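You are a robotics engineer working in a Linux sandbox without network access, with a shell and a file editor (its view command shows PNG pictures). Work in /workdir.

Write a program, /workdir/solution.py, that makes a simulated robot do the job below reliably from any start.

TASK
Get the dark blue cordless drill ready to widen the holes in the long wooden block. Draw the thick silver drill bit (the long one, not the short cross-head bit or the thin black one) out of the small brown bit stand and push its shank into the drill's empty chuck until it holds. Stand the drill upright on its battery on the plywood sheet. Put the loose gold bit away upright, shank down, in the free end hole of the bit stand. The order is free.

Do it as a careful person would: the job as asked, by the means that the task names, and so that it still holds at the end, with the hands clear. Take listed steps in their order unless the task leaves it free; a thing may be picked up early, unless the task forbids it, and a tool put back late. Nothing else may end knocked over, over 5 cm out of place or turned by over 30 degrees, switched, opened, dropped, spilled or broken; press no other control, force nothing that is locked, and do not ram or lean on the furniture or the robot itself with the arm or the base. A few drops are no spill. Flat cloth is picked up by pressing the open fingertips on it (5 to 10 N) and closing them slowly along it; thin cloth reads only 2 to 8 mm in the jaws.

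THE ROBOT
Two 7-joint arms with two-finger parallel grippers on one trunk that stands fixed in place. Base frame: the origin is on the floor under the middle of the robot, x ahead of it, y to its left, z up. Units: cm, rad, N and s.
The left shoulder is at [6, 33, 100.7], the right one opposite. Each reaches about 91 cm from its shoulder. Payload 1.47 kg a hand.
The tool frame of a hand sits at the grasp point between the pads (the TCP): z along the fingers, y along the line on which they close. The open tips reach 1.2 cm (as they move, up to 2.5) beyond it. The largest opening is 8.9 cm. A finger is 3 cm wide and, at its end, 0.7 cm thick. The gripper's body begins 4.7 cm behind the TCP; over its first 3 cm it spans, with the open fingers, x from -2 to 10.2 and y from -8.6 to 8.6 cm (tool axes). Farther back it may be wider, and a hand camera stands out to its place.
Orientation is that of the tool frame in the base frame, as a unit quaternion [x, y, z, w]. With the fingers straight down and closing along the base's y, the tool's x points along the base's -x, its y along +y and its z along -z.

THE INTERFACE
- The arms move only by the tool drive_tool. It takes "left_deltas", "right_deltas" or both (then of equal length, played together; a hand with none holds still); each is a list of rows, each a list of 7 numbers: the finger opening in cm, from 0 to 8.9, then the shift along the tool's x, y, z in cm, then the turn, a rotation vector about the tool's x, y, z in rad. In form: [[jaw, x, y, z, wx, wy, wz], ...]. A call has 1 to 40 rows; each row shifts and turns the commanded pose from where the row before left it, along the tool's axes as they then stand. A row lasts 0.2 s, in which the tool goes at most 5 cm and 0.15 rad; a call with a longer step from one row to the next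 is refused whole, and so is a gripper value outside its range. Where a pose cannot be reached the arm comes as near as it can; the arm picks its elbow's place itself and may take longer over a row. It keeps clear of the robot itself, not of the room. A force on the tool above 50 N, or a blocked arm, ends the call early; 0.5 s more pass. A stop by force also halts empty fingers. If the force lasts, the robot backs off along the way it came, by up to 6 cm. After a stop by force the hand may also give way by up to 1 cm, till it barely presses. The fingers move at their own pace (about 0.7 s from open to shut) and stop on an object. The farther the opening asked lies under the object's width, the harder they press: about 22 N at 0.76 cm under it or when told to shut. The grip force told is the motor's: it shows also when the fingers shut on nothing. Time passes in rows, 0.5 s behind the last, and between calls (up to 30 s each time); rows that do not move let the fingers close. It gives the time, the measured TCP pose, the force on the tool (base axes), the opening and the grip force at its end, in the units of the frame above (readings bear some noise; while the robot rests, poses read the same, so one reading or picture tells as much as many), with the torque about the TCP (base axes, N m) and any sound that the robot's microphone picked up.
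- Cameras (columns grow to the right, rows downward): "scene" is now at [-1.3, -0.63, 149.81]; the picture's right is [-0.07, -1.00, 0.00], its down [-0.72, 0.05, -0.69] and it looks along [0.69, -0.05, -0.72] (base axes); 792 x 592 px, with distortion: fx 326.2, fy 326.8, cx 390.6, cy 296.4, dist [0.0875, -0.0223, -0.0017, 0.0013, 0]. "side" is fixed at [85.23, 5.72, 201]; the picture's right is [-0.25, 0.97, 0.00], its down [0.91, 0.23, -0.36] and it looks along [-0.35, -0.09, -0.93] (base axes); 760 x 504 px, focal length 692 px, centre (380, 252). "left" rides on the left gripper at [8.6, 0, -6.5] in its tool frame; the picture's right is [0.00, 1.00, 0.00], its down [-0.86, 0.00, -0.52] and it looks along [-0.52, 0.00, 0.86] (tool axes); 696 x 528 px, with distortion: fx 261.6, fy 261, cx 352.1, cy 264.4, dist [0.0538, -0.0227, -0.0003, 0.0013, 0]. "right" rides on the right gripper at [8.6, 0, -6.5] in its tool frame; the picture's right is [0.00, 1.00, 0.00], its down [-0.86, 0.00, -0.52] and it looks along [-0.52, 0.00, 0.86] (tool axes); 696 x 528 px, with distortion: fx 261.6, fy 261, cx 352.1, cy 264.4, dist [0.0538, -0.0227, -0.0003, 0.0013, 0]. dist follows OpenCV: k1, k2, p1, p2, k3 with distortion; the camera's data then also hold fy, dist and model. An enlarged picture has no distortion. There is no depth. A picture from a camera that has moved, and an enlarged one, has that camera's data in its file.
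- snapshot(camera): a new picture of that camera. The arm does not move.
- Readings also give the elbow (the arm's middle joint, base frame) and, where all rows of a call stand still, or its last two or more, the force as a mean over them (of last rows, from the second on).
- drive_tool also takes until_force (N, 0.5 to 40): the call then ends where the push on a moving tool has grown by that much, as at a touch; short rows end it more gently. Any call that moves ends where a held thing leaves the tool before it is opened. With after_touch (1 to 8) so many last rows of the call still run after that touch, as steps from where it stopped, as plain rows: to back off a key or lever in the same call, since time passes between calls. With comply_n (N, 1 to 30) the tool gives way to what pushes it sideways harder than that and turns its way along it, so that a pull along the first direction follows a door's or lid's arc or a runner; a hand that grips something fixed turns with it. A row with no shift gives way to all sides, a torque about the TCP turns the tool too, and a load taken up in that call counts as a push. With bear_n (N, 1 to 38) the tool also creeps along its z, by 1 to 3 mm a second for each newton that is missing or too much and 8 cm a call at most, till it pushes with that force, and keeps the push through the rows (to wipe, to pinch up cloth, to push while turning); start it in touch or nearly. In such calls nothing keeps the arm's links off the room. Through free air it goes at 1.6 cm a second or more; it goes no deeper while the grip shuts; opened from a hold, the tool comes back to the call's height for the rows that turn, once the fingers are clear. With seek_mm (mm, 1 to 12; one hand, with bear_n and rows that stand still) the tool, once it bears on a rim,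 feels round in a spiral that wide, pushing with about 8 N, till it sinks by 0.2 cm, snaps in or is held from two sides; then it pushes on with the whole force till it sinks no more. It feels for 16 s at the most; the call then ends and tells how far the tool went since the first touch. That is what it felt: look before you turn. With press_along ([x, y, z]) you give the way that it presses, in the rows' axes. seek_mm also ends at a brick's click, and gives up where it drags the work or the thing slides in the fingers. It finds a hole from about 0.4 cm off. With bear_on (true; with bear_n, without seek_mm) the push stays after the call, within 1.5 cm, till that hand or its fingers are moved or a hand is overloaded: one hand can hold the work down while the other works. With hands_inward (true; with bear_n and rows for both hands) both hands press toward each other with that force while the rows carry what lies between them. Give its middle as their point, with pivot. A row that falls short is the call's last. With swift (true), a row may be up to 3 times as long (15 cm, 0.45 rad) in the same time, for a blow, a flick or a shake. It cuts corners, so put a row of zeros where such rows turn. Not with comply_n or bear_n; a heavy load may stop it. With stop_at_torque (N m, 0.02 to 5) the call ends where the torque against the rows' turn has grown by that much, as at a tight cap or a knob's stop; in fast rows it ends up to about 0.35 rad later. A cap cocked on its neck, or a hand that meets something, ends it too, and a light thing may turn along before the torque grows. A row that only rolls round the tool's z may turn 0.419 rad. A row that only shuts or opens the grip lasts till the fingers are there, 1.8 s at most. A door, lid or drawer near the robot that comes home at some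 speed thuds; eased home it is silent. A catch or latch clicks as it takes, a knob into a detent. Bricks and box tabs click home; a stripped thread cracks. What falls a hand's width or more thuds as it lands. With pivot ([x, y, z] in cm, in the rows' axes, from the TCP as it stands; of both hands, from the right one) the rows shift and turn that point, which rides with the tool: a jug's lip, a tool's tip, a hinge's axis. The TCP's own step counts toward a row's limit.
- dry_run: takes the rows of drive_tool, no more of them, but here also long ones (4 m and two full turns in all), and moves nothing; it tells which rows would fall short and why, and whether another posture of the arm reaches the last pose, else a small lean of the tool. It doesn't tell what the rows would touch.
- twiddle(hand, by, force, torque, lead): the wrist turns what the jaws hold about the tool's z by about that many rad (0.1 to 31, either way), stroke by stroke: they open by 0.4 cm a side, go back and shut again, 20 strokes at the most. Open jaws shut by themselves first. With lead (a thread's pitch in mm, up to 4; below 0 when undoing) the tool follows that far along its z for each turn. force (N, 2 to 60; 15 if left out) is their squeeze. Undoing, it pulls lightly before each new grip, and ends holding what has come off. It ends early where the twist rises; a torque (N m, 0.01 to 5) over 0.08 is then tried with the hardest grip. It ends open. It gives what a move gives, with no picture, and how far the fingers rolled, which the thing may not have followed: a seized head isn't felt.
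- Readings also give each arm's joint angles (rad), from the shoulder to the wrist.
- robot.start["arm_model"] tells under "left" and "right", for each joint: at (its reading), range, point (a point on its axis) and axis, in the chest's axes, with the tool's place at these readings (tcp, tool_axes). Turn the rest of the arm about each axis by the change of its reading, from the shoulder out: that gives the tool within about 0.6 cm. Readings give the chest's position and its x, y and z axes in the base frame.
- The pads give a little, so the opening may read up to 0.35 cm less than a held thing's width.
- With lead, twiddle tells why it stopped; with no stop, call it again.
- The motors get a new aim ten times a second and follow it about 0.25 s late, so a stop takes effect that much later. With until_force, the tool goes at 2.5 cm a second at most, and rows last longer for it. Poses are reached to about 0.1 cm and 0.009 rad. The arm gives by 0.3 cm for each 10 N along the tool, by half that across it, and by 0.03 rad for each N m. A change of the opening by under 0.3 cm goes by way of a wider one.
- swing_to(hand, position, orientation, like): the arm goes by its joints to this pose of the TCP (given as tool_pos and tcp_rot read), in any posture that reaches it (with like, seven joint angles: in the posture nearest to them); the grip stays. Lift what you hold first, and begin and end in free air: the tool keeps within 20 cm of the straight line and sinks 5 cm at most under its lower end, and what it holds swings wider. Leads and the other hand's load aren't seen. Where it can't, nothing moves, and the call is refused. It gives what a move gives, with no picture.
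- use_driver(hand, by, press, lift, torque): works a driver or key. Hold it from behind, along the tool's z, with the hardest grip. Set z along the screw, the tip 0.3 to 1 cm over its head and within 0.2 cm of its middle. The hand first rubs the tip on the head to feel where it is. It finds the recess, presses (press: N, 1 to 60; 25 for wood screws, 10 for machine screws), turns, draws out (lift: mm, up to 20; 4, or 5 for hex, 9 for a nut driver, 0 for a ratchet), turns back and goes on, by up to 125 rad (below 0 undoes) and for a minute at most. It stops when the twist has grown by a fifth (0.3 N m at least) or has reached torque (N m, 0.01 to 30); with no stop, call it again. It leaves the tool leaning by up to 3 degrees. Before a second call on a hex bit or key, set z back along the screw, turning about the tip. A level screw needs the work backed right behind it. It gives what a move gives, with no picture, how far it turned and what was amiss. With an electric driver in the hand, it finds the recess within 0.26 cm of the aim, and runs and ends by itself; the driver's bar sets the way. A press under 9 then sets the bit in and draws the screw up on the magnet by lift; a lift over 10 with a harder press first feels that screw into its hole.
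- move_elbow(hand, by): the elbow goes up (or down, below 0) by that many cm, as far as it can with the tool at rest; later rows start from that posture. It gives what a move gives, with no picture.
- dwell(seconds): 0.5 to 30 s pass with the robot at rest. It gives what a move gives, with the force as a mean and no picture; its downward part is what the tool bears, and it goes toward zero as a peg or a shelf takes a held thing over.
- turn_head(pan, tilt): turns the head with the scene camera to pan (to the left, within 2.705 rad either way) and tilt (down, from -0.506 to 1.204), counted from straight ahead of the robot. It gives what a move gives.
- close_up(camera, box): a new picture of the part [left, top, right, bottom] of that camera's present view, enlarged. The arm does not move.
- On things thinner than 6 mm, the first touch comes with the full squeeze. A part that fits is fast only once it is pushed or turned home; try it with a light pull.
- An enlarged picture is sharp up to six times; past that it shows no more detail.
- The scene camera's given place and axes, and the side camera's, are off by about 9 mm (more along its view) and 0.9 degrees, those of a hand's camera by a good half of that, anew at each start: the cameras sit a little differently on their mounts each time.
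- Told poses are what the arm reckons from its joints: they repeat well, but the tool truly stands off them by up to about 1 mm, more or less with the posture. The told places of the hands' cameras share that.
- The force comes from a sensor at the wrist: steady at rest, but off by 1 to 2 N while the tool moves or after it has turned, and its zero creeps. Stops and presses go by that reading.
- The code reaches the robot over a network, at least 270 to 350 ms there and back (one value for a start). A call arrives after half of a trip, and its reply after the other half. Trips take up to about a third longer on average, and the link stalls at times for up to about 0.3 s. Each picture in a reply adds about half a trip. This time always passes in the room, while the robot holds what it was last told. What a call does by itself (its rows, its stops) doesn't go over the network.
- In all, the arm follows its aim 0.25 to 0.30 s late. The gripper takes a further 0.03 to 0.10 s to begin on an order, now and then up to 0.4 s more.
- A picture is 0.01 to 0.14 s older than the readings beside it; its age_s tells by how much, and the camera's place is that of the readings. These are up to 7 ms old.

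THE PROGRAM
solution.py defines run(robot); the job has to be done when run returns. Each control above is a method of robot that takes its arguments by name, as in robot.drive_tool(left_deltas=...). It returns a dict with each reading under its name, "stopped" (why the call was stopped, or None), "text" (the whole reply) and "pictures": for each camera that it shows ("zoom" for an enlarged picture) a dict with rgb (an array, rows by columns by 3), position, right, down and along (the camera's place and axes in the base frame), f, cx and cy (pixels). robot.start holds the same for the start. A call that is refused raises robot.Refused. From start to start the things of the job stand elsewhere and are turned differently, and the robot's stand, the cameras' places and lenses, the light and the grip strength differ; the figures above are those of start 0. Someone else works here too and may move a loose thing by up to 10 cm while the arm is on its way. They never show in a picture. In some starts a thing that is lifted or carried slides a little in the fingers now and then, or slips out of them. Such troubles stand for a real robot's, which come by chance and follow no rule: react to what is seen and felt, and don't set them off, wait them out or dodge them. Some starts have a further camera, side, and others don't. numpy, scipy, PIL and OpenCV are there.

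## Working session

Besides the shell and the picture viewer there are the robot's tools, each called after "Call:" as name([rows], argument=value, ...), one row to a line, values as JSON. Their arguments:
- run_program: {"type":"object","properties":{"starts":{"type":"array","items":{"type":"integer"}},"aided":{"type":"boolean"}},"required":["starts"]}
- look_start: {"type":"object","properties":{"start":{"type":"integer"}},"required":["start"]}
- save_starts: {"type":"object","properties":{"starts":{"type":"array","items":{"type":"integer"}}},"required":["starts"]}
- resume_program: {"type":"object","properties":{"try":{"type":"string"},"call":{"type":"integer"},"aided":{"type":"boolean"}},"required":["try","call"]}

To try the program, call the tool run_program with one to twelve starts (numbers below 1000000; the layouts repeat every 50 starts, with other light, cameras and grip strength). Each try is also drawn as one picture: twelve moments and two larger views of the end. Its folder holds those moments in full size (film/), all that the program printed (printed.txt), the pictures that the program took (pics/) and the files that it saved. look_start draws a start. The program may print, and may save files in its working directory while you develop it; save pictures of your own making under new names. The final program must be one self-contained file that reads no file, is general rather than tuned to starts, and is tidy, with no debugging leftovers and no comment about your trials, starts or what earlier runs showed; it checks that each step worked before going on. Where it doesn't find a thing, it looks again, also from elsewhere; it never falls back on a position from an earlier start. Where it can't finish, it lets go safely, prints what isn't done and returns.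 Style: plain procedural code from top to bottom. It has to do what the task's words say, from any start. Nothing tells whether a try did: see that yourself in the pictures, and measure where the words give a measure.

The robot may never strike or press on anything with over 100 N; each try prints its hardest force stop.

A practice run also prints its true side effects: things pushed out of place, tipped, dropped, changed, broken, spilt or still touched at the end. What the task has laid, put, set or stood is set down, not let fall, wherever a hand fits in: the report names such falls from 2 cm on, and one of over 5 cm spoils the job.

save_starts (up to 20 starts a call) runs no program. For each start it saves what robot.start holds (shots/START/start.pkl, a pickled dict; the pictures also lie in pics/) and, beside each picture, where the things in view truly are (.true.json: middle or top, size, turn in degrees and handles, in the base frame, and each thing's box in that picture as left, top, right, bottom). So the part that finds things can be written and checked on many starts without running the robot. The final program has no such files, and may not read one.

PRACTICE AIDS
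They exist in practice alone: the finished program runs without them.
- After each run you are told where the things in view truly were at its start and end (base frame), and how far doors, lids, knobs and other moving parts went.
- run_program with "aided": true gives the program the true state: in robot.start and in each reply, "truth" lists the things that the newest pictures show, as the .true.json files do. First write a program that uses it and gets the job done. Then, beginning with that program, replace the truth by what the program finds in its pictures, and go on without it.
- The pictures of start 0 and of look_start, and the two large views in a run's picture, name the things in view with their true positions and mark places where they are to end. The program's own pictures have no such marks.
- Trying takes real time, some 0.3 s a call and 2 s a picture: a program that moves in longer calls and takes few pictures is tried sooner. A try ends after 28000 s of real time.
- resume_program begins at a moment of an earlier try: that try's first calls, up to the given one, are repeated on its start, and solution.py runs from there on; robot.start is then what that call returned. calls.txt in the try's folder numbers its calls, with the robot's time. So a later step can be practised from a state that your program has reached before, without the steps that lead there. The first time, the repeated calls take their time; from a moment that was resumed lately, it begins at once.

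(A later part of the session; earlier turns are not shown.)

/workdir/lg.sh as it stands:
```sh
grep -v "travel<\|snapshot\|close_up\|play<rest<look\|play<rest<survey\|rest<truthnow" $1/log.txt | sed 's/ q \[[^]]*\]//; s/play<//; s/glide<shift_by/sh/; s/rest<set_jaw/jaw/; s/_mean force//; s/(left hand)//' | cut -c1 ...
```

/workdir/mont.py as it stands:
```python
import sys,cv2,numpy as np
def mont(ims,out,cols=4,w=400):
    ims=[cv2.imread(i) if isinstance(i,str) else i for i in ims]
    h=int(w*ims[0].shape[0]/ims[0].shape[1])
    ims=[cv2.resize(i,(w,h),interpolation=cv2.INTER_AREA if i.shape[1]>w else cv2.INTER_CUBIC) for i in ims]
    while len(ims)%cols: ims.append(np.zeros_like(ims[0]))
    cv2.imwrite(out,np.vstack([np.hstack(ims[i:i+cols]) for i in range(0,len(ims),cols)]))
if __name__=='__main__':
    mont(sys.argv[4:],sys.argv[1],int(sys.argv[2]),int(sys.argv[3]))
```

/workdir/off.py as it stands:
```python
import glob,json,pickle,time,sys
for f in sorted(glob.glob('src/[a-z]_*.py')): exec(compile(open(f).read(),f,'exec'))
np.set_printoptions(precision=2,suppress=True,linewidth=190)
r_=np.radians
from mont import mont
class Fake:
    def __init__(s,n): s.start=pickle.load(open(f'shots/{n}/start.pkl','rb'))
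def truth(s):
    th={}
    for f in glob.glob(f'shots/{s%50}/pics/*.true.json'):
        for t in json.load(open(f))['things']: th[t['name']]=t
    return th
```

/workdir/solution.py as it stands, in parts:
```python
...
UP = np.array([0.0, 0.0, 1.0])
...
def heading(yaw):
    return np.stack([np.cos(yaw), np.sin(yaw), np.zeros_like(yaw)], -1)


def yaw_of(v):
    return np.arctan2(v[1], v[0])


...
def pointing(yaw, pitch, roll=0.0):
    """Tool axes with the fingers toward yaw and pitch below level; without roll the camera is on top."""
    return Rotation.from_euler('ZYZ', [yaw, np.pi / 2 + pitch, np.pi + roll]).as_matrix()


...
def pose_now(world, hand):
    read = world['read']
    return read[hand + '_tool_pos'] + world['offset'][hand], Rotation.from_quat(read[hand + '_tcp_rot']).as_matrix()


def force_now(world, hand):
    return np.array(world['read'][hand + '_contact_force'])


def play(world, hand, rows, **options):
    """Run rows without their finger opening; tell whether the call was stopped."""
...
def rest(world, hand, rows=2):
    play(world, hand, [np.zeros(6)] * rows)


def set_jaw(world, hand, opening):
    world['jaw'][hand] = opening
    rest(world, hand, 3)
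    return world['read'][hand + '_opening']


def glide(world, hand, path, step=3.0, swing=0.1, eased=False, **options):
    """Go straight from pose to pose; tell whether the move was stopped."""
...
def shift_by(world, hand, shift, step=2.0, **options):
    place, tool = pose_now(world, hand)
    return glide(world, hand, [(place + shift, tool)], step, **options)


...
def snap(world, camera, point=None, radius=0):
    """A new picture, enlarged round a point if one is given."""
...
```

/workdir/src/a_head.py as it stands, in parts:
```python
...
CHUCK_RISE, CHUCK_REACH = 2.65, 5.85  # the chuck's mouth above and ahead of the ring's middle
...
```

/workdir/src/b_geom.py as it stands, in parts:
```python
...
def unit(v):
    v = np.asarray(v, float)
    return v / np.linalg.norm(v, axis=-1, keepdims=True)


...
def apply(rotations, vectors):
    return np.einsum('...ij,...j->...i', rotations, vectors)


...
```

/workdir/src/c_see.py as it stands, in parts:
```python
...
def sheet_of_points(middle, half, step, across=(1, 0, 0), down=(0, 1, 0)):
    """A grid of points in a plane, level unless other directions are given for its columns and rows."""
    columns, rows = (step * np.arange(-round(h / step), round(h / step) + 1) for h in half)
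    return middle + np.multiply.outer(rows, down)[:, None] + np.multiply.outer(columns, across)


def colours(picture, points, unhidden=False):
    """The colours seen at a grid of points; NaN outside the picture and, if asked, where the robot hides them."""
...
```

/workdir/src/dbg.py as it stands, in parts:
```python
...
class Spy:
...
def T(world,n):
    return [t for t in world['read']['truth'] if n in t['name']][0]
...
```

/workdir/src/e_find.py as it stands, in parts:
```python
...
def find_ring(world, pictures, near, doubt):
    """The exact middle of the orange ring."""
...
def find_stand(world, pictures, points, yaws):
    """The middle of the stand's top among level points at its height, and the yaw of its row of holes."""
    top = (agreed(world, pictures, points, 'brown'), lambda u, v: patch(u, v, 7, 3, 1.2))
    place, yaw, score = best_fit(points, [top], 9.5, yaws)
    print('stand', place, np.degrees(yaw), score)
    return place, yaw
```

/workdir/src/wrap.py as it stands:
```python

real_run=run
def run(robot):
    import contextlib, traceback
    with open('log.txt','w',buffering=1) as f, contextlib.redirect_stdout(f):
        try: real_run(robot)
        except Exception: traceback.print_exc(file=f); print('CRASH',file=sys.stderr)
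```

```bash
cd /workdir && sh lg.sh runs/018_start38 230 | sed -n '/steady/,$p' | grep -v "^ring\|^drill"; echo; sh lg.sh runs/018_start7 200 | grep "REL\|^carry"; sh lg.sh runs/018_start7 230 | sed -n '/steady/,$p'
```

```text
   # 68 glide<steady_drill r t 147.4 [51.63, -30.98, 101.93] F [-0.4, -0.1, -0.2] op 8.89 0.1  
   # 69 jaw<steady_drill r t 149.4 [51.55, -31.0, 101.95] F [-3.6, -0.6, 0.1] op 5.85 27.7  {'': [-2.67, -0.62, 0.17]}
   # 70 glide<steady_drill r t 153.3 [51.42, -31.85, 101.96] F [1.3, -0.9, 0.0] op 5.85 28.1  
   # 71 rest<steady_drill r t 154.8 [51.42, -31.85, 101.96] F [0.8, -1.0, -0.2] op 5.85 28.3  {'': [0.8, -1.04, -0.12]}
   T drill chuck [48.2, -29.5, 107.4] [-0.8, 0.6, 0.0] -1.4
   T cordless angle drill [49.8, -30.7, 95.6] 143.0 0 [81.8, 109.3]
   T drill chuck [48.2, -29.5, 107.4] [-0.8, 0.6, 0.0] -1.4
   T first bit stand hole 175.0
   T thick silver drill bit [55.6, 3.4, 80.7] 175.0 0 [76.0, 85.5]
   T bit stand [53.9, 3.6, 76.7] -95.0 0 [75.0, 78.4]
   # 96 rest l t 198.6 [55.58, 3.45, 91.69] F [0.6, 0.2, 0.0] op 2.46 0.0  {'': [0.47, 0.14, 0.16]}
   # 98 glide l t 203.3 [55.67, 3.34, 83.66] F [0.1, -0.2, 0.2] op 2.46 0.0  
   # 99 jaw l t 205.1 [55.67, 3.34, 83.67] F [-0.1, 0.0, 0.3] op 0.82 28.1  {'': [0.07, 0.01, 0.17]}
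   # 100 glide l t 208.4 [55.62, 3.31, 91.75] F [-0.1, -0.1, -0.6] op 0.82 27.3  
   # 101 sh l t 210.5 [55.63, 3.36, 101.72] F [0.1, -0.1, -0.4] op 0.82 27.8  
   # 104 rest<show l t 215.0 [23.85, 16.37, 122.03] F [-0.6, -0.3, -0.5] op 0.82 27.9  {'': [-0.65, -0.41, -0.4]}
   T thick silver drill bit [23.6, 13.8, 120.7] 157.0 64 [118.1, 123.3]
   # 110 rest<show l t 220.8 [26.13, 1.03, 119.73] F [-0.6, -0.3, -0.3] op 0.82 28.2  {'': [-0.66, -0.19, -0.35]}
   T thick silver drill bit [25.1, -1.6, 119.1] 149.0 77 [117.5, 120.7]
   # REFUSED swing_to it found no way there; nothing moved
   # REFUSED swing_to it found no way there; nothing moved
   # 118 rest l t 235.4 [35.06, -19.57, 107.41] F [-0.2, 0.0, -0.4] op 0.82 28.0  {'': [-0.13, 0.04, -0.5]}
   # 120 glide l t 238.3 [39.67, -23.08, 107.36] F [-0.3, 0.1, -0.4] op 0.82 27.7  
   T drill chuck [48.2, -29.4, 107.4] [-0.8, 0.6, 0.0] -1.4
   T thick silver drill bit [42.1, -24.7, 107.3] 54.0 90 [106.7, 107.9]
   # 123 sh l t 243.9 [40.68, -23.83, 107.32] F [-0.1, 0.2, -0.1] op 0.82 27.8 in row 15 : TOUCH 
   T drill chuck [48.2, -29.4, 107.4] [-0.8, 0.6, 0.0] -1.4
   T thick silver drill bit [43.1, -25.5, 107.3] 54.0 90 [106.7, 107.8]
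   # 124 play l t 262.1 [42.69, -25.81, 107.59] F [-2.1, 3.8, 1.7] op 0.82 28.3 in row 5 : it sank and bears again, or is held from two sides {'': [-7.06, 5.68, 0.11], 'first touch': [1.92, -1.89, 0.25], 'heard': 'snap'}
   T drill chuck [48.5, -30.0, 107.5] [-0.8, 0.59, 0.01] -1.9
   T thick silver drill bit [45.1, -27.4, 107.6] 55.0 89 [106.9, 108.2]
   # 125 rest l t 263.7 [42.71, -25.83, 107.59] F [-1.4, 3.0, 1.3] op 0.82 27.9  {'': [-1.14, 2.63, 1.09]}
   # 126 sh l t 266.3 [42.54, -25.71, 107.52] F [0.4, 0.3, -0.7] op 0.82 28.4 in row 9 : TOUCH 
   T drill chuck [48.4, -29.9, 107.4] [-0.81, 0.59, 0.01] -2.0
   T thick silver drill bit [44.9, -27.4, 107.5] 54.0 90 [106.9, 108.1]
   # 127 jaw l t 268.1 [42.55, -25.73, 107.59] F [0.2, 0.0, 0.0] op 3.0 0.1  {'': [0.16, 0.04, -0.35]}
   # 128 sh l t 269.8 [36.14, -20.93, 107.57] F [0.3, -0.1, -0.1] op 3.0 0.1  
   # 129 jaw r t 271.6 [51.59, -32.23, 102.02] F [-0.2, -0.3, -0.1] op 8.89 0.2  {'': [-0.57, -0.03, -0.29]}
   # 130 sh r t 273.7 [46.01, -40.29, 104.09] F [-0.3, -0.3, -0.2] op 8.89 0.0  
   T drill chuck [48.3, -29.8, 107.4] [-0.81, 0.59, 0.0] -2.0
   T thick silver drill bit [44.8, -27.2, 107.4] 54.0 90 [106.8, 108.0]
   # 140 jaw l t 291.5 [48.88, -16.24, 119.66] F [-0.1, -0.4, 0.3] op 1.6 0.1  {'': [-0.22, -0.46, 0.23]}
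   T gold drill bit [49.8, 10.0, 75.3] 90.0 90 [75.0, 75.7]
   # 150 rest l t 308.2 [53.29, 9.98, 86.53] F [0.5, -0.4, 0.2] op 1.6 0.0  {'': [0.54, -0.34, 0.3]}
   T gold drill bit [49.8, 10.0, 75.3] 90.0 90 [75.0, 75.7]
   # 153 glide l t 314.0 [53.36, 9.93, 78.48] F [-0.2, 0.2, 0.0] op 1.6 0.1  
   # 154 sh l t 317.3 [53.38, 9.9, 77.61] F [-0.1, 0.0, 0.6] op 1.6 0.4 in row 12 : TOUCH 
predicted [53.3  10.   77.49] [53.33  9.99 77.58]
   # 155 jaw l t 319.4 [53.51, 9.72, 78.02] F [0.7, -0.2, 0.8] op 0.0 21.8 in row 3 : the held thing left the tool {'': [-0.06, -0.26, 3.42]}
   # 156 sh l t 323.4 [53.52, 9.73, 91.93] F [-0.3, 0.1, 0.0] op 0.0 22.1  
   # 159 rest<show l t 329.2 [26.41, 14.38, 123.33] F [-0.6, -0.4, -0.1] op 0.0 22.2  {'': [-0.66, -0.38, -0.11]}
   T gold drill bit [49.8, 9.9, 75.3] 90.0 90 [74.8, 75.8]
   # 165 rest<show l t 338.9 [28.11, -1.23, 121.57] F [-0.8, -0.4, -0.3] op 0.0 22.6  {'': [-0.74, -0.35, -0.17]}
   T gold drill bit [49.8, 9.9, 75.3] 90.0 90 [74.8, 75.8]
   # 170 rest l t 345.7 [49.59, 6.61, 95.86] F [-0.9, -0.3, -0.1] op 0.0 22.4  {'': [-0.88, -0.26, -0.19]}
   # 173 glide l t 351.2 [49.69, 6.55, 87.8] F [0.1, 0.1, 0.1] op 0.0 22.2  
   T gold drill bit [49.8, 9.9, 75.3] 90.0 90 [74.8, 75.8]
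   T first bit stand hole 175.0
   # 176 sh l t 361.4 [49.78, 6.67, 84.0] F [0.1, 0.0, 0.2] op 0.0 21.6  
   T gold drill bit [49.8, 9.9, 75.3] 90.0 90 [74.8, 75.8]
   T first bit stand hole 175.0
   # 177 jaw l t 363.2 [49.78, 6.67, 84.01] F [-0.1, 0.1, 0.3] op 1.6 0.1  {'': [-0.06, 0.07, 0.18]}
   T gold drill bit [49.8, 9.9, 75.3] 90.0 90 [74.8, 75.8]
   T first bit stand hole 175.0
   # 178 sh l t 364.8 [50.49, 8.59, 84.02] F [-0.1, 0.0, 0.0] op 1.6 0.0  
   # 179 sh l t 366.8 [50.45, 8.64, 93.07] F [0.0, 0.4, 0.3] op 1.6 0.0  
   T gold drill bit [49.8, 9.9, 75.3] 90.0 90 [74.8, 75.8]
   T first bit stand hole 175.0
   T bit stand [53.9, 3.6, 76.7] -95.0 0 [75.0, 78.4]

carry (105, 0.21, 175) [ 52.   -21.   115.82]
REL grip [ 3.38  2.17 -1.74] dz -8.15 yaw -107 -90.0 tilt 0 roll 0.0 op 5.6 [ 4.4  3.4 -1.5]
REL carry [ 2.56  1.84 -1.57] dz -8.97 yaw -93 -76.0 tilt 8 roll -4.0 op 5.47 [  4.2   6.1 -16.8]
REL carry [ 2.52  2.07 -1.28] dz -9.06 yaw -91 -171.0 tilt 8 roll -7.2 op 5.44 [  2.5   2.6 -15.5]
REL carry [ 2.57  2.05 -1.29] dz -9.02 yaw -91 -171.0 tilt 8 roll -7.8 op 5.44 [  2.8   2.2 -15.7]
REL down [ 2.53  2.07 -1.23] dz -9.08 yaw -90 -171.0 tilt 8 roll -8.0 op 5.44 [-0.5  0.5 -4.3]
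REL free [4.92 2.7  5.06] dz -8.03 yaw -91 -171.0 tilt 0 roll -8.3 op 8.9 [ 0.  -0.4  0. ]
   # 76 glide<steady_drill r t 155.1 [48.4, -19.67, 102.15] F [0.3, 0.5, -0.8] op 8.9 0.0  
   # 77 jaw<steady_drill r t 157.0 [48.31, -19.68, 102.2] F [-2.7, 0.1, 0.1] op 5.82 28.3  {'': [-1.89, 0.07, 0.0]}
   # 78 glide<steady_drill r t 161.5 [48.2, -20.67, 102.15] F [1.5, -0.4, 0.5] op 5.82 27.7  
   # 79 rest<steady_drill r t 162.9 [48.21, -20.67, 102.15] F [0.5, -0.3, 0.0] op 5.82 28.2  {'': [0.6, -0.28, 0.11]}
   T drill chuck [45.0, -18.4, 107.4] [-0.83, 0.55, 0.0] -8.3
   T cordless angle drill [46.7, -19.5, 95.6] 146.0 0 [81.8, 109.3]
   # REFUSED swing_to it found no way there; nothing moved
   T drill chuck [45.0, -18.3, 107.4] [-0.83, 0.56, 0.0] -8.3
   T first bit stand hole -23.0
   T thick silver drill bit [44.8, 31.4, 80.7] -23.0 0 [76.0, 85.5]
   T bit stand [46.4, 30.7, 76.7] 67.0 0 [75.0, 78.4]
   # 103 rest l t 203.8 [44.79, 31.4, 91.7] F [0.2, 6.4, -1.0] op 2.37 0.0  {'': [0.12, 6.4, -0.91]}
   # 105 glide l t 208.4 [44.66, 31.45, 83.69] F [0.0, 0.1, -0.1] op 2.37 0.1  
   # 106 jaw l t 210.3 [44.65, 31.45, 83.7] F [-0.2, -0.1, -0.1] op 0.8 28.4  {'': [-0.05, -0.06, -0.11]}
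   # 107 glide l t 213.6 [44.65, 31.46, 91.69] F [0.1, 0.0, -0.4] op 0.8 28.1  
   # 108 sh l t 215.7 [44.61, 31.46, 101.73] F [0.0, 0.2, -0.9] op 0.8 27.7  
   # 111 rest<show l t 219.5 [24.92, 17.05, 120.39] F [-1.0, -4.3, 0.7] op 0.8 28.3  {'': [-0.91, -4.3, 0.57]}
   T thick silver drill bit [24.8, 14.2, 119.1] -23.0 64 [116.5, 121.7]
   # 117 rest<show l t 224.8 [27.22, 1.4, 118.15] F [-1.5, -5.6, 1.0] op 0.8 28.3  {'': [-1.55, -5.74, 1.0]}
   T thick silver drill bit [26.2, -1.5, 117.5] -32.0 77 [116.0, 119.1]
   # 124 rest l t 236.6 [31.37, -9.2, 107.38] F [1.1, -5.1, -0.3] op 0.77 27.7  {'': [0.98, -4.97, -0.19]}
   # 126 glide l t 239.1 [36.08, -12.31, 107.36] F [0.7, -5.1, 0.0] op 0.77 27.7  
   T drill chuck [45.0, -18.3, 107.4] [-0.83, 0.56, 0.0] -8.3
   T thick silver drill bit [38.7, -14.1, 107.5] -125.0 90 [107.0, 108.0]
   # 129 sh l t 244.7 [37.02, -13.04, 107.3] F [0.1, 0.4, -0.1] op 0.77 28.0 in row 15 : TOUCH 
   T drill chuck [45.0, -18.3, 107.4] [-0.83, 0.56, 0.0] -8.3
   T thick silver drill bit [39.6, -14.8, 107.4] -124.0 90 [106.9, 108.0]
   # 130 play l t 266.5 [40.78, -15.07, 103.56] F [-8.5, 6.3, -8.4] op 0.7 27.4  {'': [-7.93, 5.97, -1.88], 'first touch': [3.63, -1.95, -3.81]}
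   T drill chuck [45.5, -18.8, 107.6] [-0.82, 0.57, 0.02] -8.0
   T thick silver drill bit [42.5, -16.3, 103.7] 172.0 151 [99.3, 108.2]
   # 131 rest l t 268.0 [40.83, -15.08, 103.52] F [-7.8, 5.9, -8.7] op 0.7 28.0  {'': [-7.89, 6.04, -8.6]}
   # 132 sh l t 270.9 [40.6, -14.85, 103.42] F [-1.3, 0.8, -1.9] op 0.7 27.7 in row 10 : TOUCH 
   T drill chuck [45.3, -18.6, 107.5] [-0.82, 0.57, 0.01] -8.0
   T thick silver drill bit [42.3, -16.1, 103.6] 172.0 152 [99.1, 108.0]
   # 133 jaw l t 272.5 [40.61, -14.85, 103.47] F [-0.1, 0.0, 0.2] op 2.94 0.1  {'': [-0.15, -0.08, -0.29], 'heard': 'thud'}
   # 134 sh l t 274.4 [34.05, -10.39, 103.46] F [0.2, 0.2, -0.2] op 2.94 0.1  
   # 135 jaw r t 277.1 [48.31, -20.91, 102.19] F [0.0, 1.2, 0.0] op 8.9 0.0  {'': [-0.23, 1.42, -0.13]}
   # 136 sh r t 279.2 [42.61, -28.88, 104.31] F [0.3, 1.4, 0.0] op 8.9 0.1  
   T drill chuck [45.1, -18.5, 107.4] [-0.82, 0.57, 0.0] -8.0
   # 148 jaw l t 301.6 [45.69, -5.29, 119.65] F [-2.0, 3.0, 0.3] op 1.57 0.1  {'': [-2.0, 2.84, 0.4]}
   T gold drill bit [54.8, 20.0, 75.3] 90.0 90 [75.0, 75.7]
   # 157 rest l t 315.2 [57.29, 19.95, 86.58] F [-0.9, 5.7, -0.4] op 1.57 0.0  {'': [-0.95, 5.58, -0.35]}
   T gold drill bit [54.8, 20.0, 75.3] 90.0 90 [75.0, 75.7]
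   # 160 glide l t 320.9 [57.19, 20.04, 78.72] F [-0.2, 0.1, 0.1] op 1.57 0.1  
   # 161 sh l t 324.3 [57.27, 20.05, 77.65] F [-0.1, 0.0, 0.3] op 1.57 0.0 in row 13 : TOUCH 
predicted [57.3  20.   77.62] [57.4  20.   77.65]
   # 162 jaw l t 325.9 [57.27, 20.05, 77.67] F [0.1, 0.0, 0.0] op 0.58 27.2  {'': [-0.03, -0.06, 0.15]}
   # 163 sh l t 329.8 [57.19, 20.08, 91.57] F [-0.1, 0.1, -0.4] op 0.58 27.9  
   # REFUSED swing_to it found no way there; nothing moved
Traceback (most recent call last):
  File "solution.py", line 817, in run
    try: real_run(robot)
         ~~~~~~~~^^^^^^^
  File "solution.py", line 802, in run
    shift_by(w,'left',14*UP,1); show(w,'gold',e_/2)
                                ~~~~^^^^^^^^^^^^^^^
  File "solution.py", line 758, in show
    reach(w,'left',op,1); rest(w,'left',1); snap(w,'left'); p=snap(w,'scene',spot,8); truthnow(w,name)
    ~~~~~^^^^^^^^^^^^^^^
  File "solution.py", line 325, in reach
    if travel(world, hand, start):
       ~~~~~~^^^^^^^^^^^^^^^^^^^^
  File "solution.py", line 315, in travel
    raise Trouble(f'the {hand} arm was stopped on its way')
<run_path>.Trouble: the left arm was stopped on its way
```

```bash
cd /workdir && grep -B2 -A3 "REFUSED" runs/018_start38/log.txt | cut -c1-220; echo; grep -B1 -A2 "REFUSED" runs/018_start7/log.txt | cut -c1-250; tail -8 runs/018_start7/calls.txt | cut -c1-250; ls runs/018_start7 runs/018_start38; python mont.py v/m.png 4 450 $(ls runs/018_start7/pics/*.png | tail -12)
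```

```text
   T thick silver drill bit [25.1, -1.6, 119.1] 149.0 77 [117.5, 120.7]
   # 114 travel<reach l t 226.7 [42.55, -11.15, 104.39] F [-0.2, -0.2, -0.3] op 0.82 27.7 q [ 1.3 -0.1 -0.3  2.3  1.1  0.  -0.6]  
   # REFUSED swing_to it found no way there; nothing moved
   # 115 travel<reach l t 229.9 [42.75, -4.49, 107.63] F [-0.5, -0.1, -0.5] op 0.82 27.9 q [ 1.4  0.  -0.1  2.3  1.4 -0.8 -0.1]  
   # REFUSED swing_to it found no way there; nothing moved
   # 116 travel<reach l t 232.7 [42.14, -5.7, 101.13] F [0.2, 0.0, -0.6] op 0.82 28.3 q [ 1.7  0.2 -0.4  2.4  1.1 -0.9 -0.7]  
   # 117 travel<reach l t 234.3 [34.93, -19.58, 107.4] F [-0.1, 0.0, -0.7] op 0.82 28.3 q [ 2.   0.5 -0.7  2.2  0.8 -1.  -0.8]  
   # 118 play<rest l t 235.4 [35.06, -19.57, 107.41] F [-0.2, 0.0, -0.4] op 0.82 28.0 q [ 2.   0.5 -0.7  2.2  0.8 -1.  -0.8]  {'_mean force': [-0.13, 0.04, -0.5]}

   # 84 travel<reach<look_from l t 171.3 [22.12, -2.45, 122.34] F [-0.4, 0.2, 0.1] op 2.37 0.1 q [ 1.3 -1.  -0.   2.7  0.9  0.2 -0.8]  
   # REFUSED swing_to it found no way there; nothing moved
   # 85 travel<reach<look_from l t 175.2 [36.57, -13.72, 114.87] F [-2.8, -2.1, -0.4] op 2.37 0.0 q [ 1.  -0.2  0.1  2.2 -1.1  0.5 -1.8]  
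   # 86 play<rest<look_from l t 176.3 [36.56, -13.7, 114.9] F [-2.3, -2.2, -0.2] op 2.37 0.0 q [ 1.  -0.2  0.1  2.2 -1.1  0.5 -1.8]  {'_mean force': [-2.38, -2.13, -0.21]}
--
   # 164 close_up {'camera': 'scene', 'box': [203, 229, 383, 364]}
   # REFUSED swing_to it found no way there; nothing moved
   # 165 travel<reach<show l t 332.2 [54.88, 20.29, 95.6] F [1.4, 0.6, 4.5] op 0.0 23.1 q [0.2 0.1 0.1 2.  0.1 1.  0.2] (left hand): the held thing left the tool {'heard': 'thud, thud'}
Traceback (most recent call last):
158 315.5 s close_up
159 316.8 s drive_tool
160 320.9 s drive_tool
161 324.3 s drive_tool
162 325.9 s drive_tool
163 329.8 s drive_tool
164 330.1 s close_up
165 332.2 s swing_to
runs/018_start38:
calls.txt
film
film.png
k01_drill2.pkl
k02_chuck.pkl
k03_stand.pkl
k04_hover_silver.pkl
k05_showsilver.pkl
k06_showsilver.pkl
k07_before.pkl
k08_fitted.pkl
k09_goldfar.pkl
k10_goldnear.pkl
k11_showgold.pkl
k12_showgold.pkl
k13_hover_gold.pkl
k14_stand2.pkl
log.txt
pics
printed.txt
solution.py

runs/018_start7:
calls.txt
film
film.png
k01_drill2.pkl
k02_chuck.pkl
k03_stand.pkl
k04_hover_silver.pkl
k05_showsilver.pkl
k06_showsilver.pkl
k07_before.pkl
k08_fitted.pkl
k09_goldfar.pkl
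k10_goldnear.pkl
log.txt
pics
printed.txt
solution.py
```

View /workdir/v/m.png

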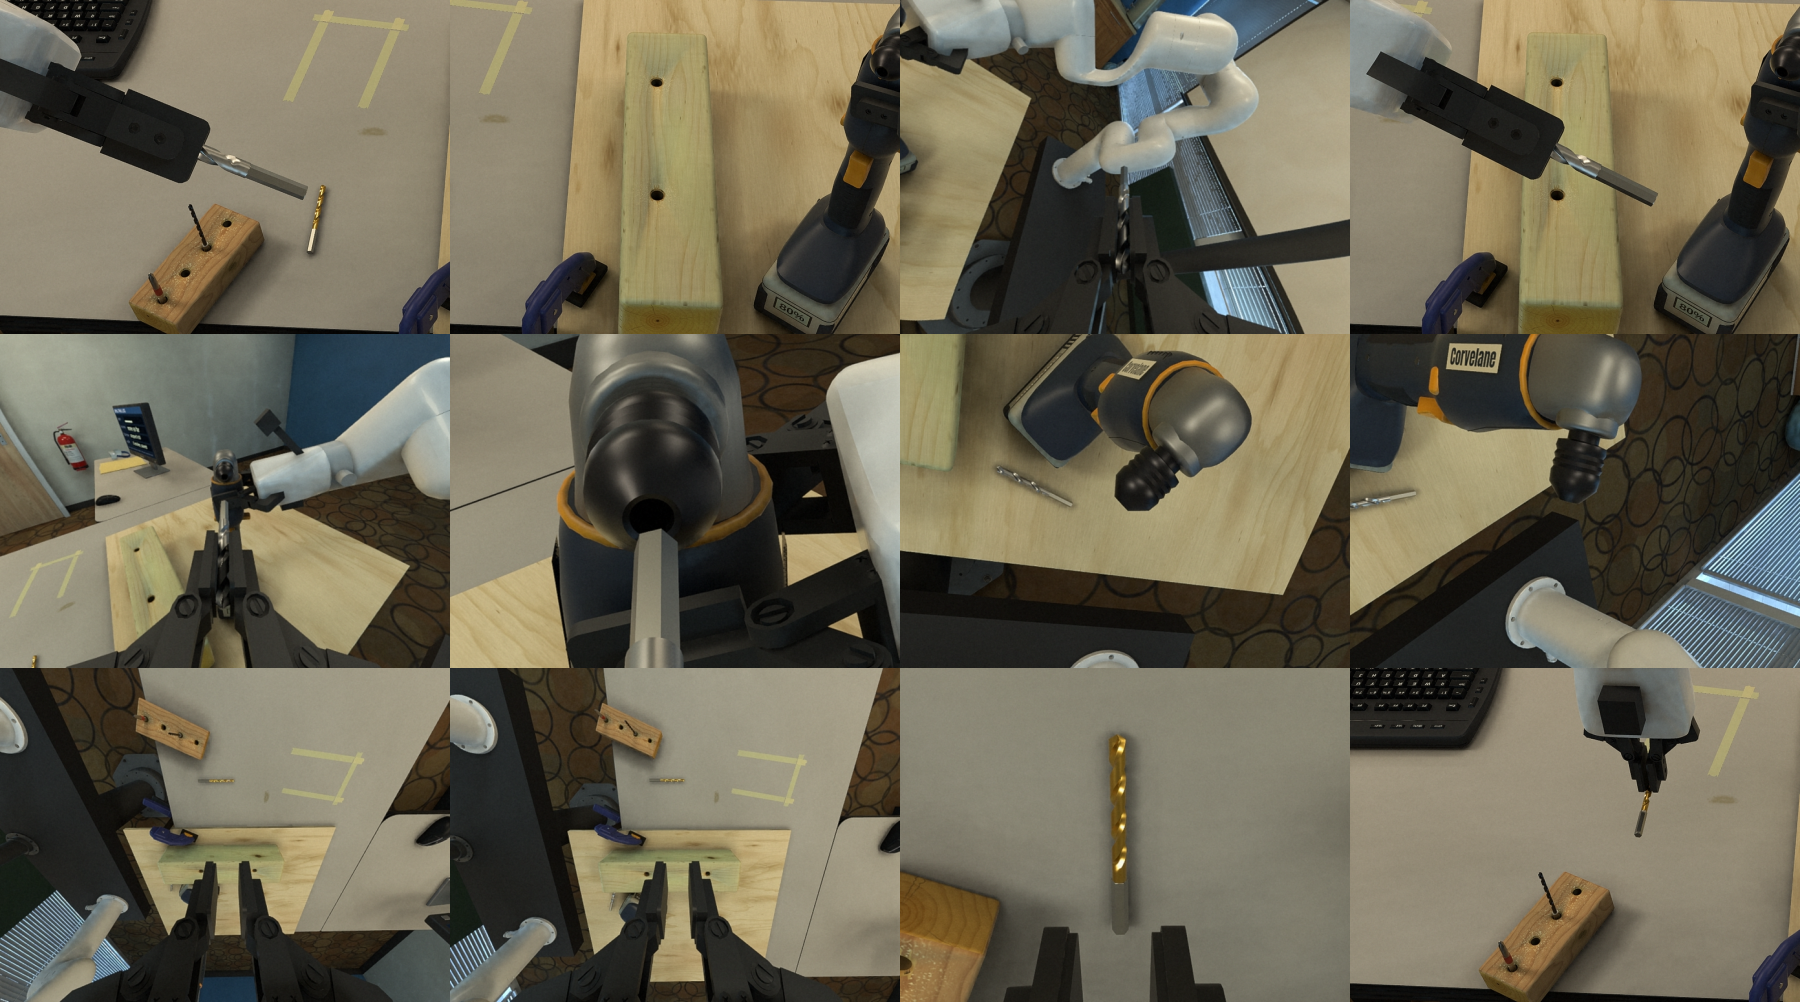

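```bash
cd /workdir && cat >> src/dbg.py <<'E'
def revive(robot,path):
    w,args=pickle.load(open('/workdir/runs/'+path,'rb')); w['robot']=Spy(robot); w['whole']={}
    rest(w,'left',1); snap(w,'scene'); snap(w,'left')
    return w,args
r_=np.radians
E
cat > x9.py <<'E'
def run(robot):
    w,_=revive(robot,'018_start38/k10_goldnear.pkl')
    def st(tag):
        g=T(w,'gold'); P,R=pose_now(w,'left'); print('ST',tag,'op',w['read']['left_opening'],w['read']['left_finger_force'],'z',P[2].round(2),'F',force_now(w,'left'),'in hand',R.T@(g['centre']-P),g['yaw'],g['tilt'],(w['read']['stopped'] or '')[-25:])
    for pitch,k,press,jaw in ((90,2,0,0),(90,2,.25,0),(87,2,.25,0),(87,2,.5,0),(84,2,.4,0),(90,2,.25,.25)):
        g=T(w,'gold'); d=heading(r_(g['yaw']-90)); d*=np.sign(d[0]); c=np.array(g['centre'])
        R=pointing(yaw_of(-d),r_(pitch),np.pi); t=c+k*d; t[2]=w['desk']+2.5
        print('ST ----',pitch,k,press,jaw)
        glide(w,'left',[(t+1.2*UP,R)],1); shift_by(w,'left',-2*UP,0.1,until_force=3); st('touch')
        if press: shift_by(w,'left',-press*UP,0.1); rest(w,'left',2); st('press')
        set_jaw(w,'left',jaw); st('shut'); shift_by(w,'left',3*UP,1); st('up')
        play(w,'left',([[0,0,-1,0,0,.1]]*2+[[0,0,1,0,0,-.1]]*2)*8); st('shaken'); snap(w,'left',pose_now(w,'left')[0]-2.4*UP,1)
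        shift_by(w,'left',-4*UP,0.2,until_force=3); set_jaw(w,'left',1.6); shift_by(w,'left',2*UP,1)
E
cat src/[a-z]_*.py src/dbg.py x9.py src/wrap.py > solution.py; sed -n 150,153p runs/018_start38/calls.txt
```

```text
150 308.2 s drive_tool
151 308.6 s close_up
152 309.9 s drive_tool
153 314.0 s drive_tool
```

Call:
resume_program(try="018_start38", call=152, aided=true)

```text
start 38: the program ran to its end; ended at 469 s after 67 calls; force stops 0; side effects: none; picture: runs/019_start38/film.png
truly, at the start (base frame, cm): drill chuck middle [60.0, 21.0, 106.2], turned to -0.0 degrees (shut 0.0, open 360.0); cordless angle drill middle [60.0, 23.1, 94.4], turned -90.0 degrees; plywood sheet top [57.0, -32.0, 76.2], turned 90.0 degrees; gold drill bit middle [49.8, 10.0, 75.3], turned 90.0 degrees; first bit stand hole top [48.7, 4.1, 76.0], turned 175.0 degrees; wooden block middle [50.6, -14.2, 80.6], turned 90.0 degrees; bar clamp middle [37.4, -4.5, 68.1], turned 152.0 degrees
truly, at the end (base frame, cm): drill chuck middle [48.3, -29.6, 107.4], turned to -1.9 degrees (shut 0.0, open 360.0); cordless angle drill middle [49.9, -30.9, 95.6], turned 143.0 degrees; plywood sheet top [57.0, -32.0, 76.2], turned 90.0 degrees; gold drill bit middle [49.2, 12.7, 75.3], turned -91.0 degrees; first bit stand hole top [48.7, 4.1, 76.0], turned 175.0 degrees; thin black drill bit middle [52.2, 3.8, 80.7], turned 175.0 degrees; bit stand middle [53.9, 3.6, 76.7], turned -95.0 degrees; cross-head driver bit middle [59.1, 3.1, 79.5], turned 175.0 degrees; bar clamp middle [37.4, -4.5, 68.1], turned 152.0 degrees; masking tape strip middle [75.2, 5.9, 75.0], turned 170.0 degrees; masking tape strip middle [76.2, 15.7, 75.0], turned 172.0 degrees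; sliding clamp jaw middle [34.7, -3.1, 67.6], slid to 4.17 (shut 0.0, open 13.5); wooden block middle [50.7, -14.3, 80.6], turned 90.0 degrees; clamp release button middle [33.7, -4.4, 66.3], slid to -0.0 (shut 0.0, open 0.5); clamp pump lever middle [29.4, -0.2, 63.6], turned to -0.0 degrees (shut 0.0, open 19.0); thick silver drill bit middle [44.8, -27.0, 107.4], turned 53.0 degrees
truly, parts that move: drill chuck turns from 0 (shut) to 360 (open) degrees: -0 at the start, -1.9 to -0 on the way, -1.9 at the end; drill direction switch slides from -5 (shut) to 5 (open) mm: 5 at the start, 5 to 5 on the way, 5 at the end; drill trigger slides from 0 (shut) to 7 (open) mm: -0 at the start, -0 to -0 on the way, -0 at the end; sleep key slides from 0 (shut) to 2 (open) mm: -0 at the start, -0 to -0 on the way, -0 at the end; mute key slides from 0 (shut) to 2 (open) mm: -0 at the start, -0 to -0 on the way, -0 at the end; quieter key slides from 0 (shut) to 2 (open) mm: -0 at the start, -0 to -0 on the way, -0 at the end; louder key slides from 0 (shut) to 2 (open) mm: -0 at the start, -0 to -0 on the way, -0 at the end; escape key slides from 0 (shut) to 4 (open) mm: -0 at the start, -0 to -0 on the way, -0 at the end
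```

```bash
cd /workdir && grep -h "^ST\|Error\|Trouble" $(ls -d runs/*| tail -1)/log.txt
```

```text
ST ---- 90 2 0 0
ST touch op 1.6 0.1 z 77.52 F [0.  0.1 0.4] in hand [-1.92 -0.02  2.23] 90.0 90 far along as the tool got
ST shut op 0.59 27.2 z 77.51 F [ 0.3  0.1 -0.2] in hand [-2.02  0.08  2.22] 90.0 90 
ST up op 0.59 27.7 z 80.59 F [ 0.4  0.1 -0.1] in hand [-1.97  0.    2.2 ] 90.0 90 
ST shaken op 0.59 27.3 z 80.54 F [0.1 0.2 0. ] in hand [-1.93  0.04  2.15] 90.0 90 
ST ---- 90 2 0.25 0
ST touch op 1.6 0.0 z 77.46 F [0.  0.  0.4] in hand [-1.99 -0.    2.16] 90.0 90 far along as the tool got
ST press op 1.6 0.0 z 77.46 F [-1.5  1.1  4.6] in hand [-2.   -0.01  2.16] 90.0 90 
ST shut op 0.55 27.0 z 77.42 F [-1.3 -0.4  4.3] in hand [-2.02  0.05  2.12] 90.0 90 
ST up op 0.55 27.1 z 80.19 F [0.1 0.2 0.2] in hand [-2.08  0.04  2.09] 90.0 90 
ST shaken op 0.55 27.1 z 80.11 F [0.  0.1 0.1] in hand [-2.08  0.04  2.11] 90.0 90 
ST ---- 87 2 0.25 0
ST touch op 1.6 0.0 z 77.65 F [0.  0.  0.4] in hand [-1.82 -0.02  2.43] 90.0 90 far along as the tool got
ST press op 1.6 0.1 z 77.64 F [-1.6  0.9  4.4] in hand [-1.83 -0.03  2.42] 90.0 90 
ST shut op 0.55 26.9 z 77.61 F [0.2 2.  4.3] in hand [-1.89  0.07  2.41] 90.0 90 
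ST up op 0.55 26.6 z 80.37 F [ 0.3  0.  -0.1] in hand [-1.85  0.04  2.36] 90.0 90 
ST shaken op 0.0 20.8 z 81.82 F [-0.2 -0.1  0.6] in hand [-2.1  -1.26  6.63] -87.0 90 e is now the measured one
ST ---- 87 2 0.5 0
ST touch op 1.6 0.2 z 77.58 F [-0.2  0.   0.3] in hand [-1.85  0.    2.38] -87.0 90 far along as the tool got
ST press op 1.6 0.7 z 77.56 F [-4.8  2.2 10.6] in hand [-1.87 -0.03  2.36] -87.0 90 
ST shut op 0.55 26.7 z 77.53 F [-1.7  0.1  9.3] in hand [-1.95  0.04  2.33] -87.0 90 
ST up op 0.55 27.0 z 80.06 F [-0.1  0.  -0.2] in hand [-1.99  0.    2.37] -88.0 90 
ST shaken op 0.55 26.7 z 80.09 F [0.  0.1 0.1] in hand [-2.02  0.03  2.3 ] -88.0 90 
ST ---- 84 2 0.4 0
ST touch op 1.6 0.0 z 77.65 F [0.  0.3 0.2] in hand [-1.8  -0.05  2.55] -87.0 90 far along as the tool got
ST press op 1.6 0.3 z 77.64 F [-4.1  2.1  8.7] in hand [-1.83 -0.06  2.54] -87.0 90 
ST shut op 0.55 27.1 z 77.6 F [-1.   1.2  7. ] in hand [-1.95 -0.02  2.51] -88.0 90 
ST up op 0.55 26.9 z 80.2 F [-0.2  0.   0. ] in hand [-1.99  0.04  2.52] -89.0 91 
ST shaken op 0.0 22.7 z 80.62 F [0.4 0.  0. ] in hand [-1.61 -0.37  5.53] -92.0 90 e is now the measured one
ST ---- 90 2 0.25 0.25
ST touch op 1.6 0.0 z 77.51 F [-0.1  0.2  0.2] in hand [-2.06 -0.01  2.21] -92.0 90 far along as the tool got
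ST press op 1.6 0.1 z 77.51 F [-2.   1.   4.7] in hand [-2.08 -0.02  2.21] -92.0 90 
ST shut op 0.55 26.9 z 77.47 F [-1.3 -0.3  4.4] in hand [-1.99  0.03  2.17] -91.0 90 
ST up op 0.55 26.7 z 80.3 F [-0.2  0.2 -0.1] in hand [-2.02 -0.01  2.19] -91.0 90 
ST shaken op 0.55 27.2 z 80.29 F [-0.5  0.  -0.1] in hand [-2.    0.02  2.2 ] -90.0 91 
```

```bash
cd /workdir && cat > t8.py <<'E'
exec(open('off.py').read())
ims=[]
for f in sorted(glob.glob('runs/*/k*_chuck.pkl')):
    w,(pics,ring,yaw)=pickle.load(open(f,'rb'))
    d=[t for t in w['read']['truth'] if 'chuck' in t['name']][0]; ax=unit(d['axis']); m=np.array(d['pivot'])+3.45*ax
    print(f,m,np.degrees(yaw_of(ax)),'pred',ring+CHUCK_RISE*UP+CHUCK_REACH*heading(yaw),'ring true',np.array(d['pivot'])-2.4*ax); find_ring(w,pics,ring,1.5)
    for p in pics:
        c=colours(p,sheet_of_points(m,(2,2),0.0133,heading(yaw+np.pi/2),-UP)); print('   ',c[140:160,140:160].mean((0,1)),c[150,175:215:4].mean(1))
        ims.append((255*np.clip(np.nan_to_num(c)/120,0,1)**.5).astype(np.uint8)[...,::-1])
mont(ims,'v/m.png',6,280)
E
python t8.py
```

```text
runs/017_start38/k02_chuck.pkl [ 51.88 -27.65 107.4 ] 172.51911382047632 pred [ 51.66 -28.   107.33] ring true [ 57.68 -28.41 107.4 ]
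ring [ 57.9  -28.37 104.68] 0.3177585
    [1.23 1.18 0.88] [ 2.36 18.89 14.49  7.18 11.01 11.36 14.4  14.47 19.67 30.03]
    [1.38 1.38 1.32] [ 2.08 17.28 18.08 14.15 14.69 16.36 15.59 17.92 20.28 20.17]
    [1.21 1.3  0.91] [ 5.1  40.04 35.49 31.65 98.03 67.12 65.72 60.72 61.41 63.62]
runs/018_start38/k02_chuck.pkl [ 46.74 -28.33 107.4 ] 143.13010235415598 pred [ 46.52 -28.5  107.39] ring true [ 51.42 -31.84 107.4 ]
ring [ 51.51 -31.94 104.74] 0.33694583
    [0.57 0.52 0.49] [ 0.51  1.72 19.87 18.48 18.01 12.3  10.75 14.41 17.11 18.51]
    [2.75 2.85 2.91] [ 2.94  4.08 10.31 19.28 18.52 27.77 25.85 27.76 29.25 31.03]
    [0.74 0.77 0.62] [ 2.1   2.    3.1   8.79 17.31 14.81 38.38 84.9  80.45 79.51]
runs/018_start7/k02_chuck.pkl [ 43.54 -17.37 107.4 ] 145.99250758026773 pred [ 43.36 -17.34 107.52] ring true [ 48.39 -20.64 107.4 ]
ring [ 48.39 -20.7  104.87] 0.30821136
    [0.63 0.61 0.6 ] [ 0.22  2.47 15.61 15.98 14.28 14.9  15.52 21.68 32.28 21.69]
    [3.59 3.59 3.56] [ 4.18  5.61 14.02 18.96 19.83 32.65 31.43 32.86 31.39 32.39]
    [0.51 0.61 0.59] [12.27 27.02 28.27 30.51 90.02 84.6  84.72 84.07 86.63 83.6 ]
```

View /workdir/v/m.png

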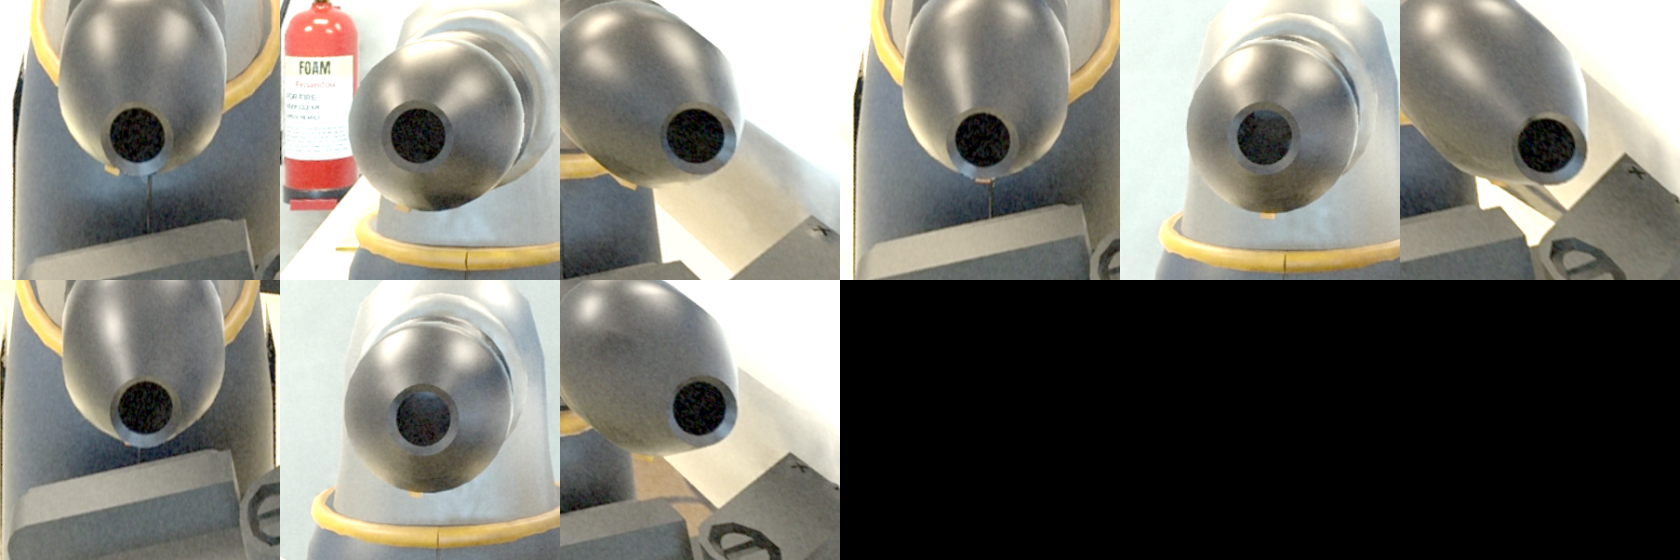

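```bash
cd /workdir && cat >> src/e_find.py <<'E'


def crossing(pictures, points):
    """Where the cameras' lines of sight through one point each come closest, and by how much they miss."""
    ways = unit([point - picture['place'] for picture, point in zip(pictures, points)])
    across = np.eye(3) - ways[:, :, None] * ways[:, None]
    place = np.linalg.lstsq(across.sum(0), apply(across, np.array(points)).sum(0), rcond=None)[0]
    return place, np.linalg.norm(apply(across, place - points), axis=1).max()


def find_hole(pictures, points, radius):
    """The middle of a round dark opening that lies near a sheet of points, or None."""
    found = []
    for picture in pictures:
        light = np.log(np.nan_to_num(colours(picture, points).mean(2), nan=255) + 2)
        step = np.linalg.norm(points[0, 1] - points[0, 0])
        light, ways = cv2.GaussianBlur(light, None, 0.025 / step), heading(np.radians(np.arange(0, 360, 15)))[:, :2] / step
        rises = [ndimage.shift(light, (radius + 0.05) * way, order=1, mode='nearest')
                 - ndimage.shift(light, (radius - 0.05) * way, order=1, mode='nearest') for way in ways]
        score = np.sqrt(np.maximum(rises, 0)).mean(0)
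        print('hole', score.max(), points.reshape(-1, 3)[score.argmax()])
        if score.max() > 0.65:
            found.append((picture, points.reshape(-1, 3)[score.argmax()]))
    if len(found) < 2:
        return None
    place, miss = crossing(*zip(*found))
    print('hole', place, miss)
    return place if miss < 0.15 else None
E
cat > t8.py <<'E'
exec(open('off.py').read())
ims=[]
for f in sorted(glob.glob('runs/*/k*_chuck.pkl')):
    w,(pics,ring,yaw)=pickle.load(open(f,'rb'))
    d=[t for t in w['read']['truth'] if 'chuck' in t['name']][0]; ax=unit(d['axis']); m=np.array(d['pivot'])+3.45*ax
    print(f,m); find_hole(pics,sheet_of_points(ring+CHUCK_RISE*UP+CHUCK_REACH*heading(yaw),(2.5,2),0.015,heading(yaw+np.pi/2),-UP),0.4)
for f in sorted(glob.glob('runs/*/k*_stand*.pkl')):
    w,(pics,mid,sy)=pickle.load(open(f,'rb'))
    H=[t for t in w['read']['truth'] if 'hole' in t['name']][0]; h=np.array(H['top'])+2.4*UP
    print(f,h,H['yaw']); find_hole(pics,sheet_of_points(h,(1.2,1.2),0.015),0.45)
    find_stand(w,pics,sheet_of_points(mid,(11,11),0.1),sy+r_(np.arange(-6,7)))
    for p in pics:
        c=colours(p,sheet_of_points(mid,(8,5),0.04,heading(sy),heading(sy+np.pi/2)))
        ims.append(np.nan_to_num(c).astype(np.uint8)[...,::-1])
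        c=colours(p,sheet_of_points(mid+4*UP,(8,5),0.04,heading(sy),-UP))
        ims.append(np.nan_to_num(c).astype(np.uint8)[...,::-1])
mont(ims,'v/m.png',4,400)
E
python t8.py
```

```text
runs/017_start38/k02_chuck.pkl [ 51.88 -27.65 107.4 ]
hole 1.3643943 [ 51.69 -27.6  107.63]
hole 1.2986627 [ 51.69 -27.66 107.5 ]
hole 1.3757249 [ 51.71 -27.42 107.57]
hole [ 51.91 -27.62 107.45] 0.019887724453000123
runs/018_start38/k02_chuck.pkl [ 46.74 -28.33 107.4 ]
hole 1.4063095 [ 46.65 -28.32 107.48]
hole 1.134399 [ 46.63 -28.35 107.45]
hole 1.3917384 [ 46.66 -28.3  107.4 ]
hole [ 46.67 -28.35 107.42] 0.04240787985589764
runs/018_start7/k02_chuck.pkl [ 43.54 -17.37 107.4 ]
hole 1.2658248 [ 43.36 -17.34 107.73]
hole 1.0274452 [ 43.37 -17.33 107.5 ]
hole 1.3151792 [ 43.49 -17.16 107.68]
hole [ 43.58 -17.48 107.48] 0.03263573751806922
runs/017_start38/k03_stand.pkl [48.7  4.1 78.4] 175.0
hole 1.0182654 [48.58  4.26 78.4 ]
hole 1.2117852 [48.58  4.08 78.4 ]
hole [48.55  4.12 78.22] 0.00412467584657242
stand [53.9   3.6  78.33] 174.99999999999997 0.7642906
runs/018_start38/k03_stand.pkl [48.7  4.1 78.4] 175.0
hole 1.0330789 [48.55  4.28 78.4 ]
hole 1.2202803 [48.58  4.1  78.4 ]
hole [48.53  4.14 78.22] 0.019007006940279392
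stand [53.8   3.7  78.39] 174.0 0.76888025
runs/018_start38/k14_stand2.pkl [48.7  4.1 78.4] 175.0
hole 1.0276176 [48.58  4.31 78.4 ]
hole 1.3038214 [48.6   4.17 78.4 ]
hole [48.56  4.19 78.24] 0.011076986713781899
stand [53.83  3.74 78.4 ] 175.0 0.7909566
runs/018_start7/k03_stand.pkl [51.2 28.6 78.4] -23.0
hole 1.168141 [51.2  28.51 78.4 ]
hole 1.3657842 [51.26 28.55 78.4 ]
hole [51.26 28.55 78.32] 0.012547936551182956
stand [46.4  30.6  78.52] 156.99999999999997 0.78199196
```

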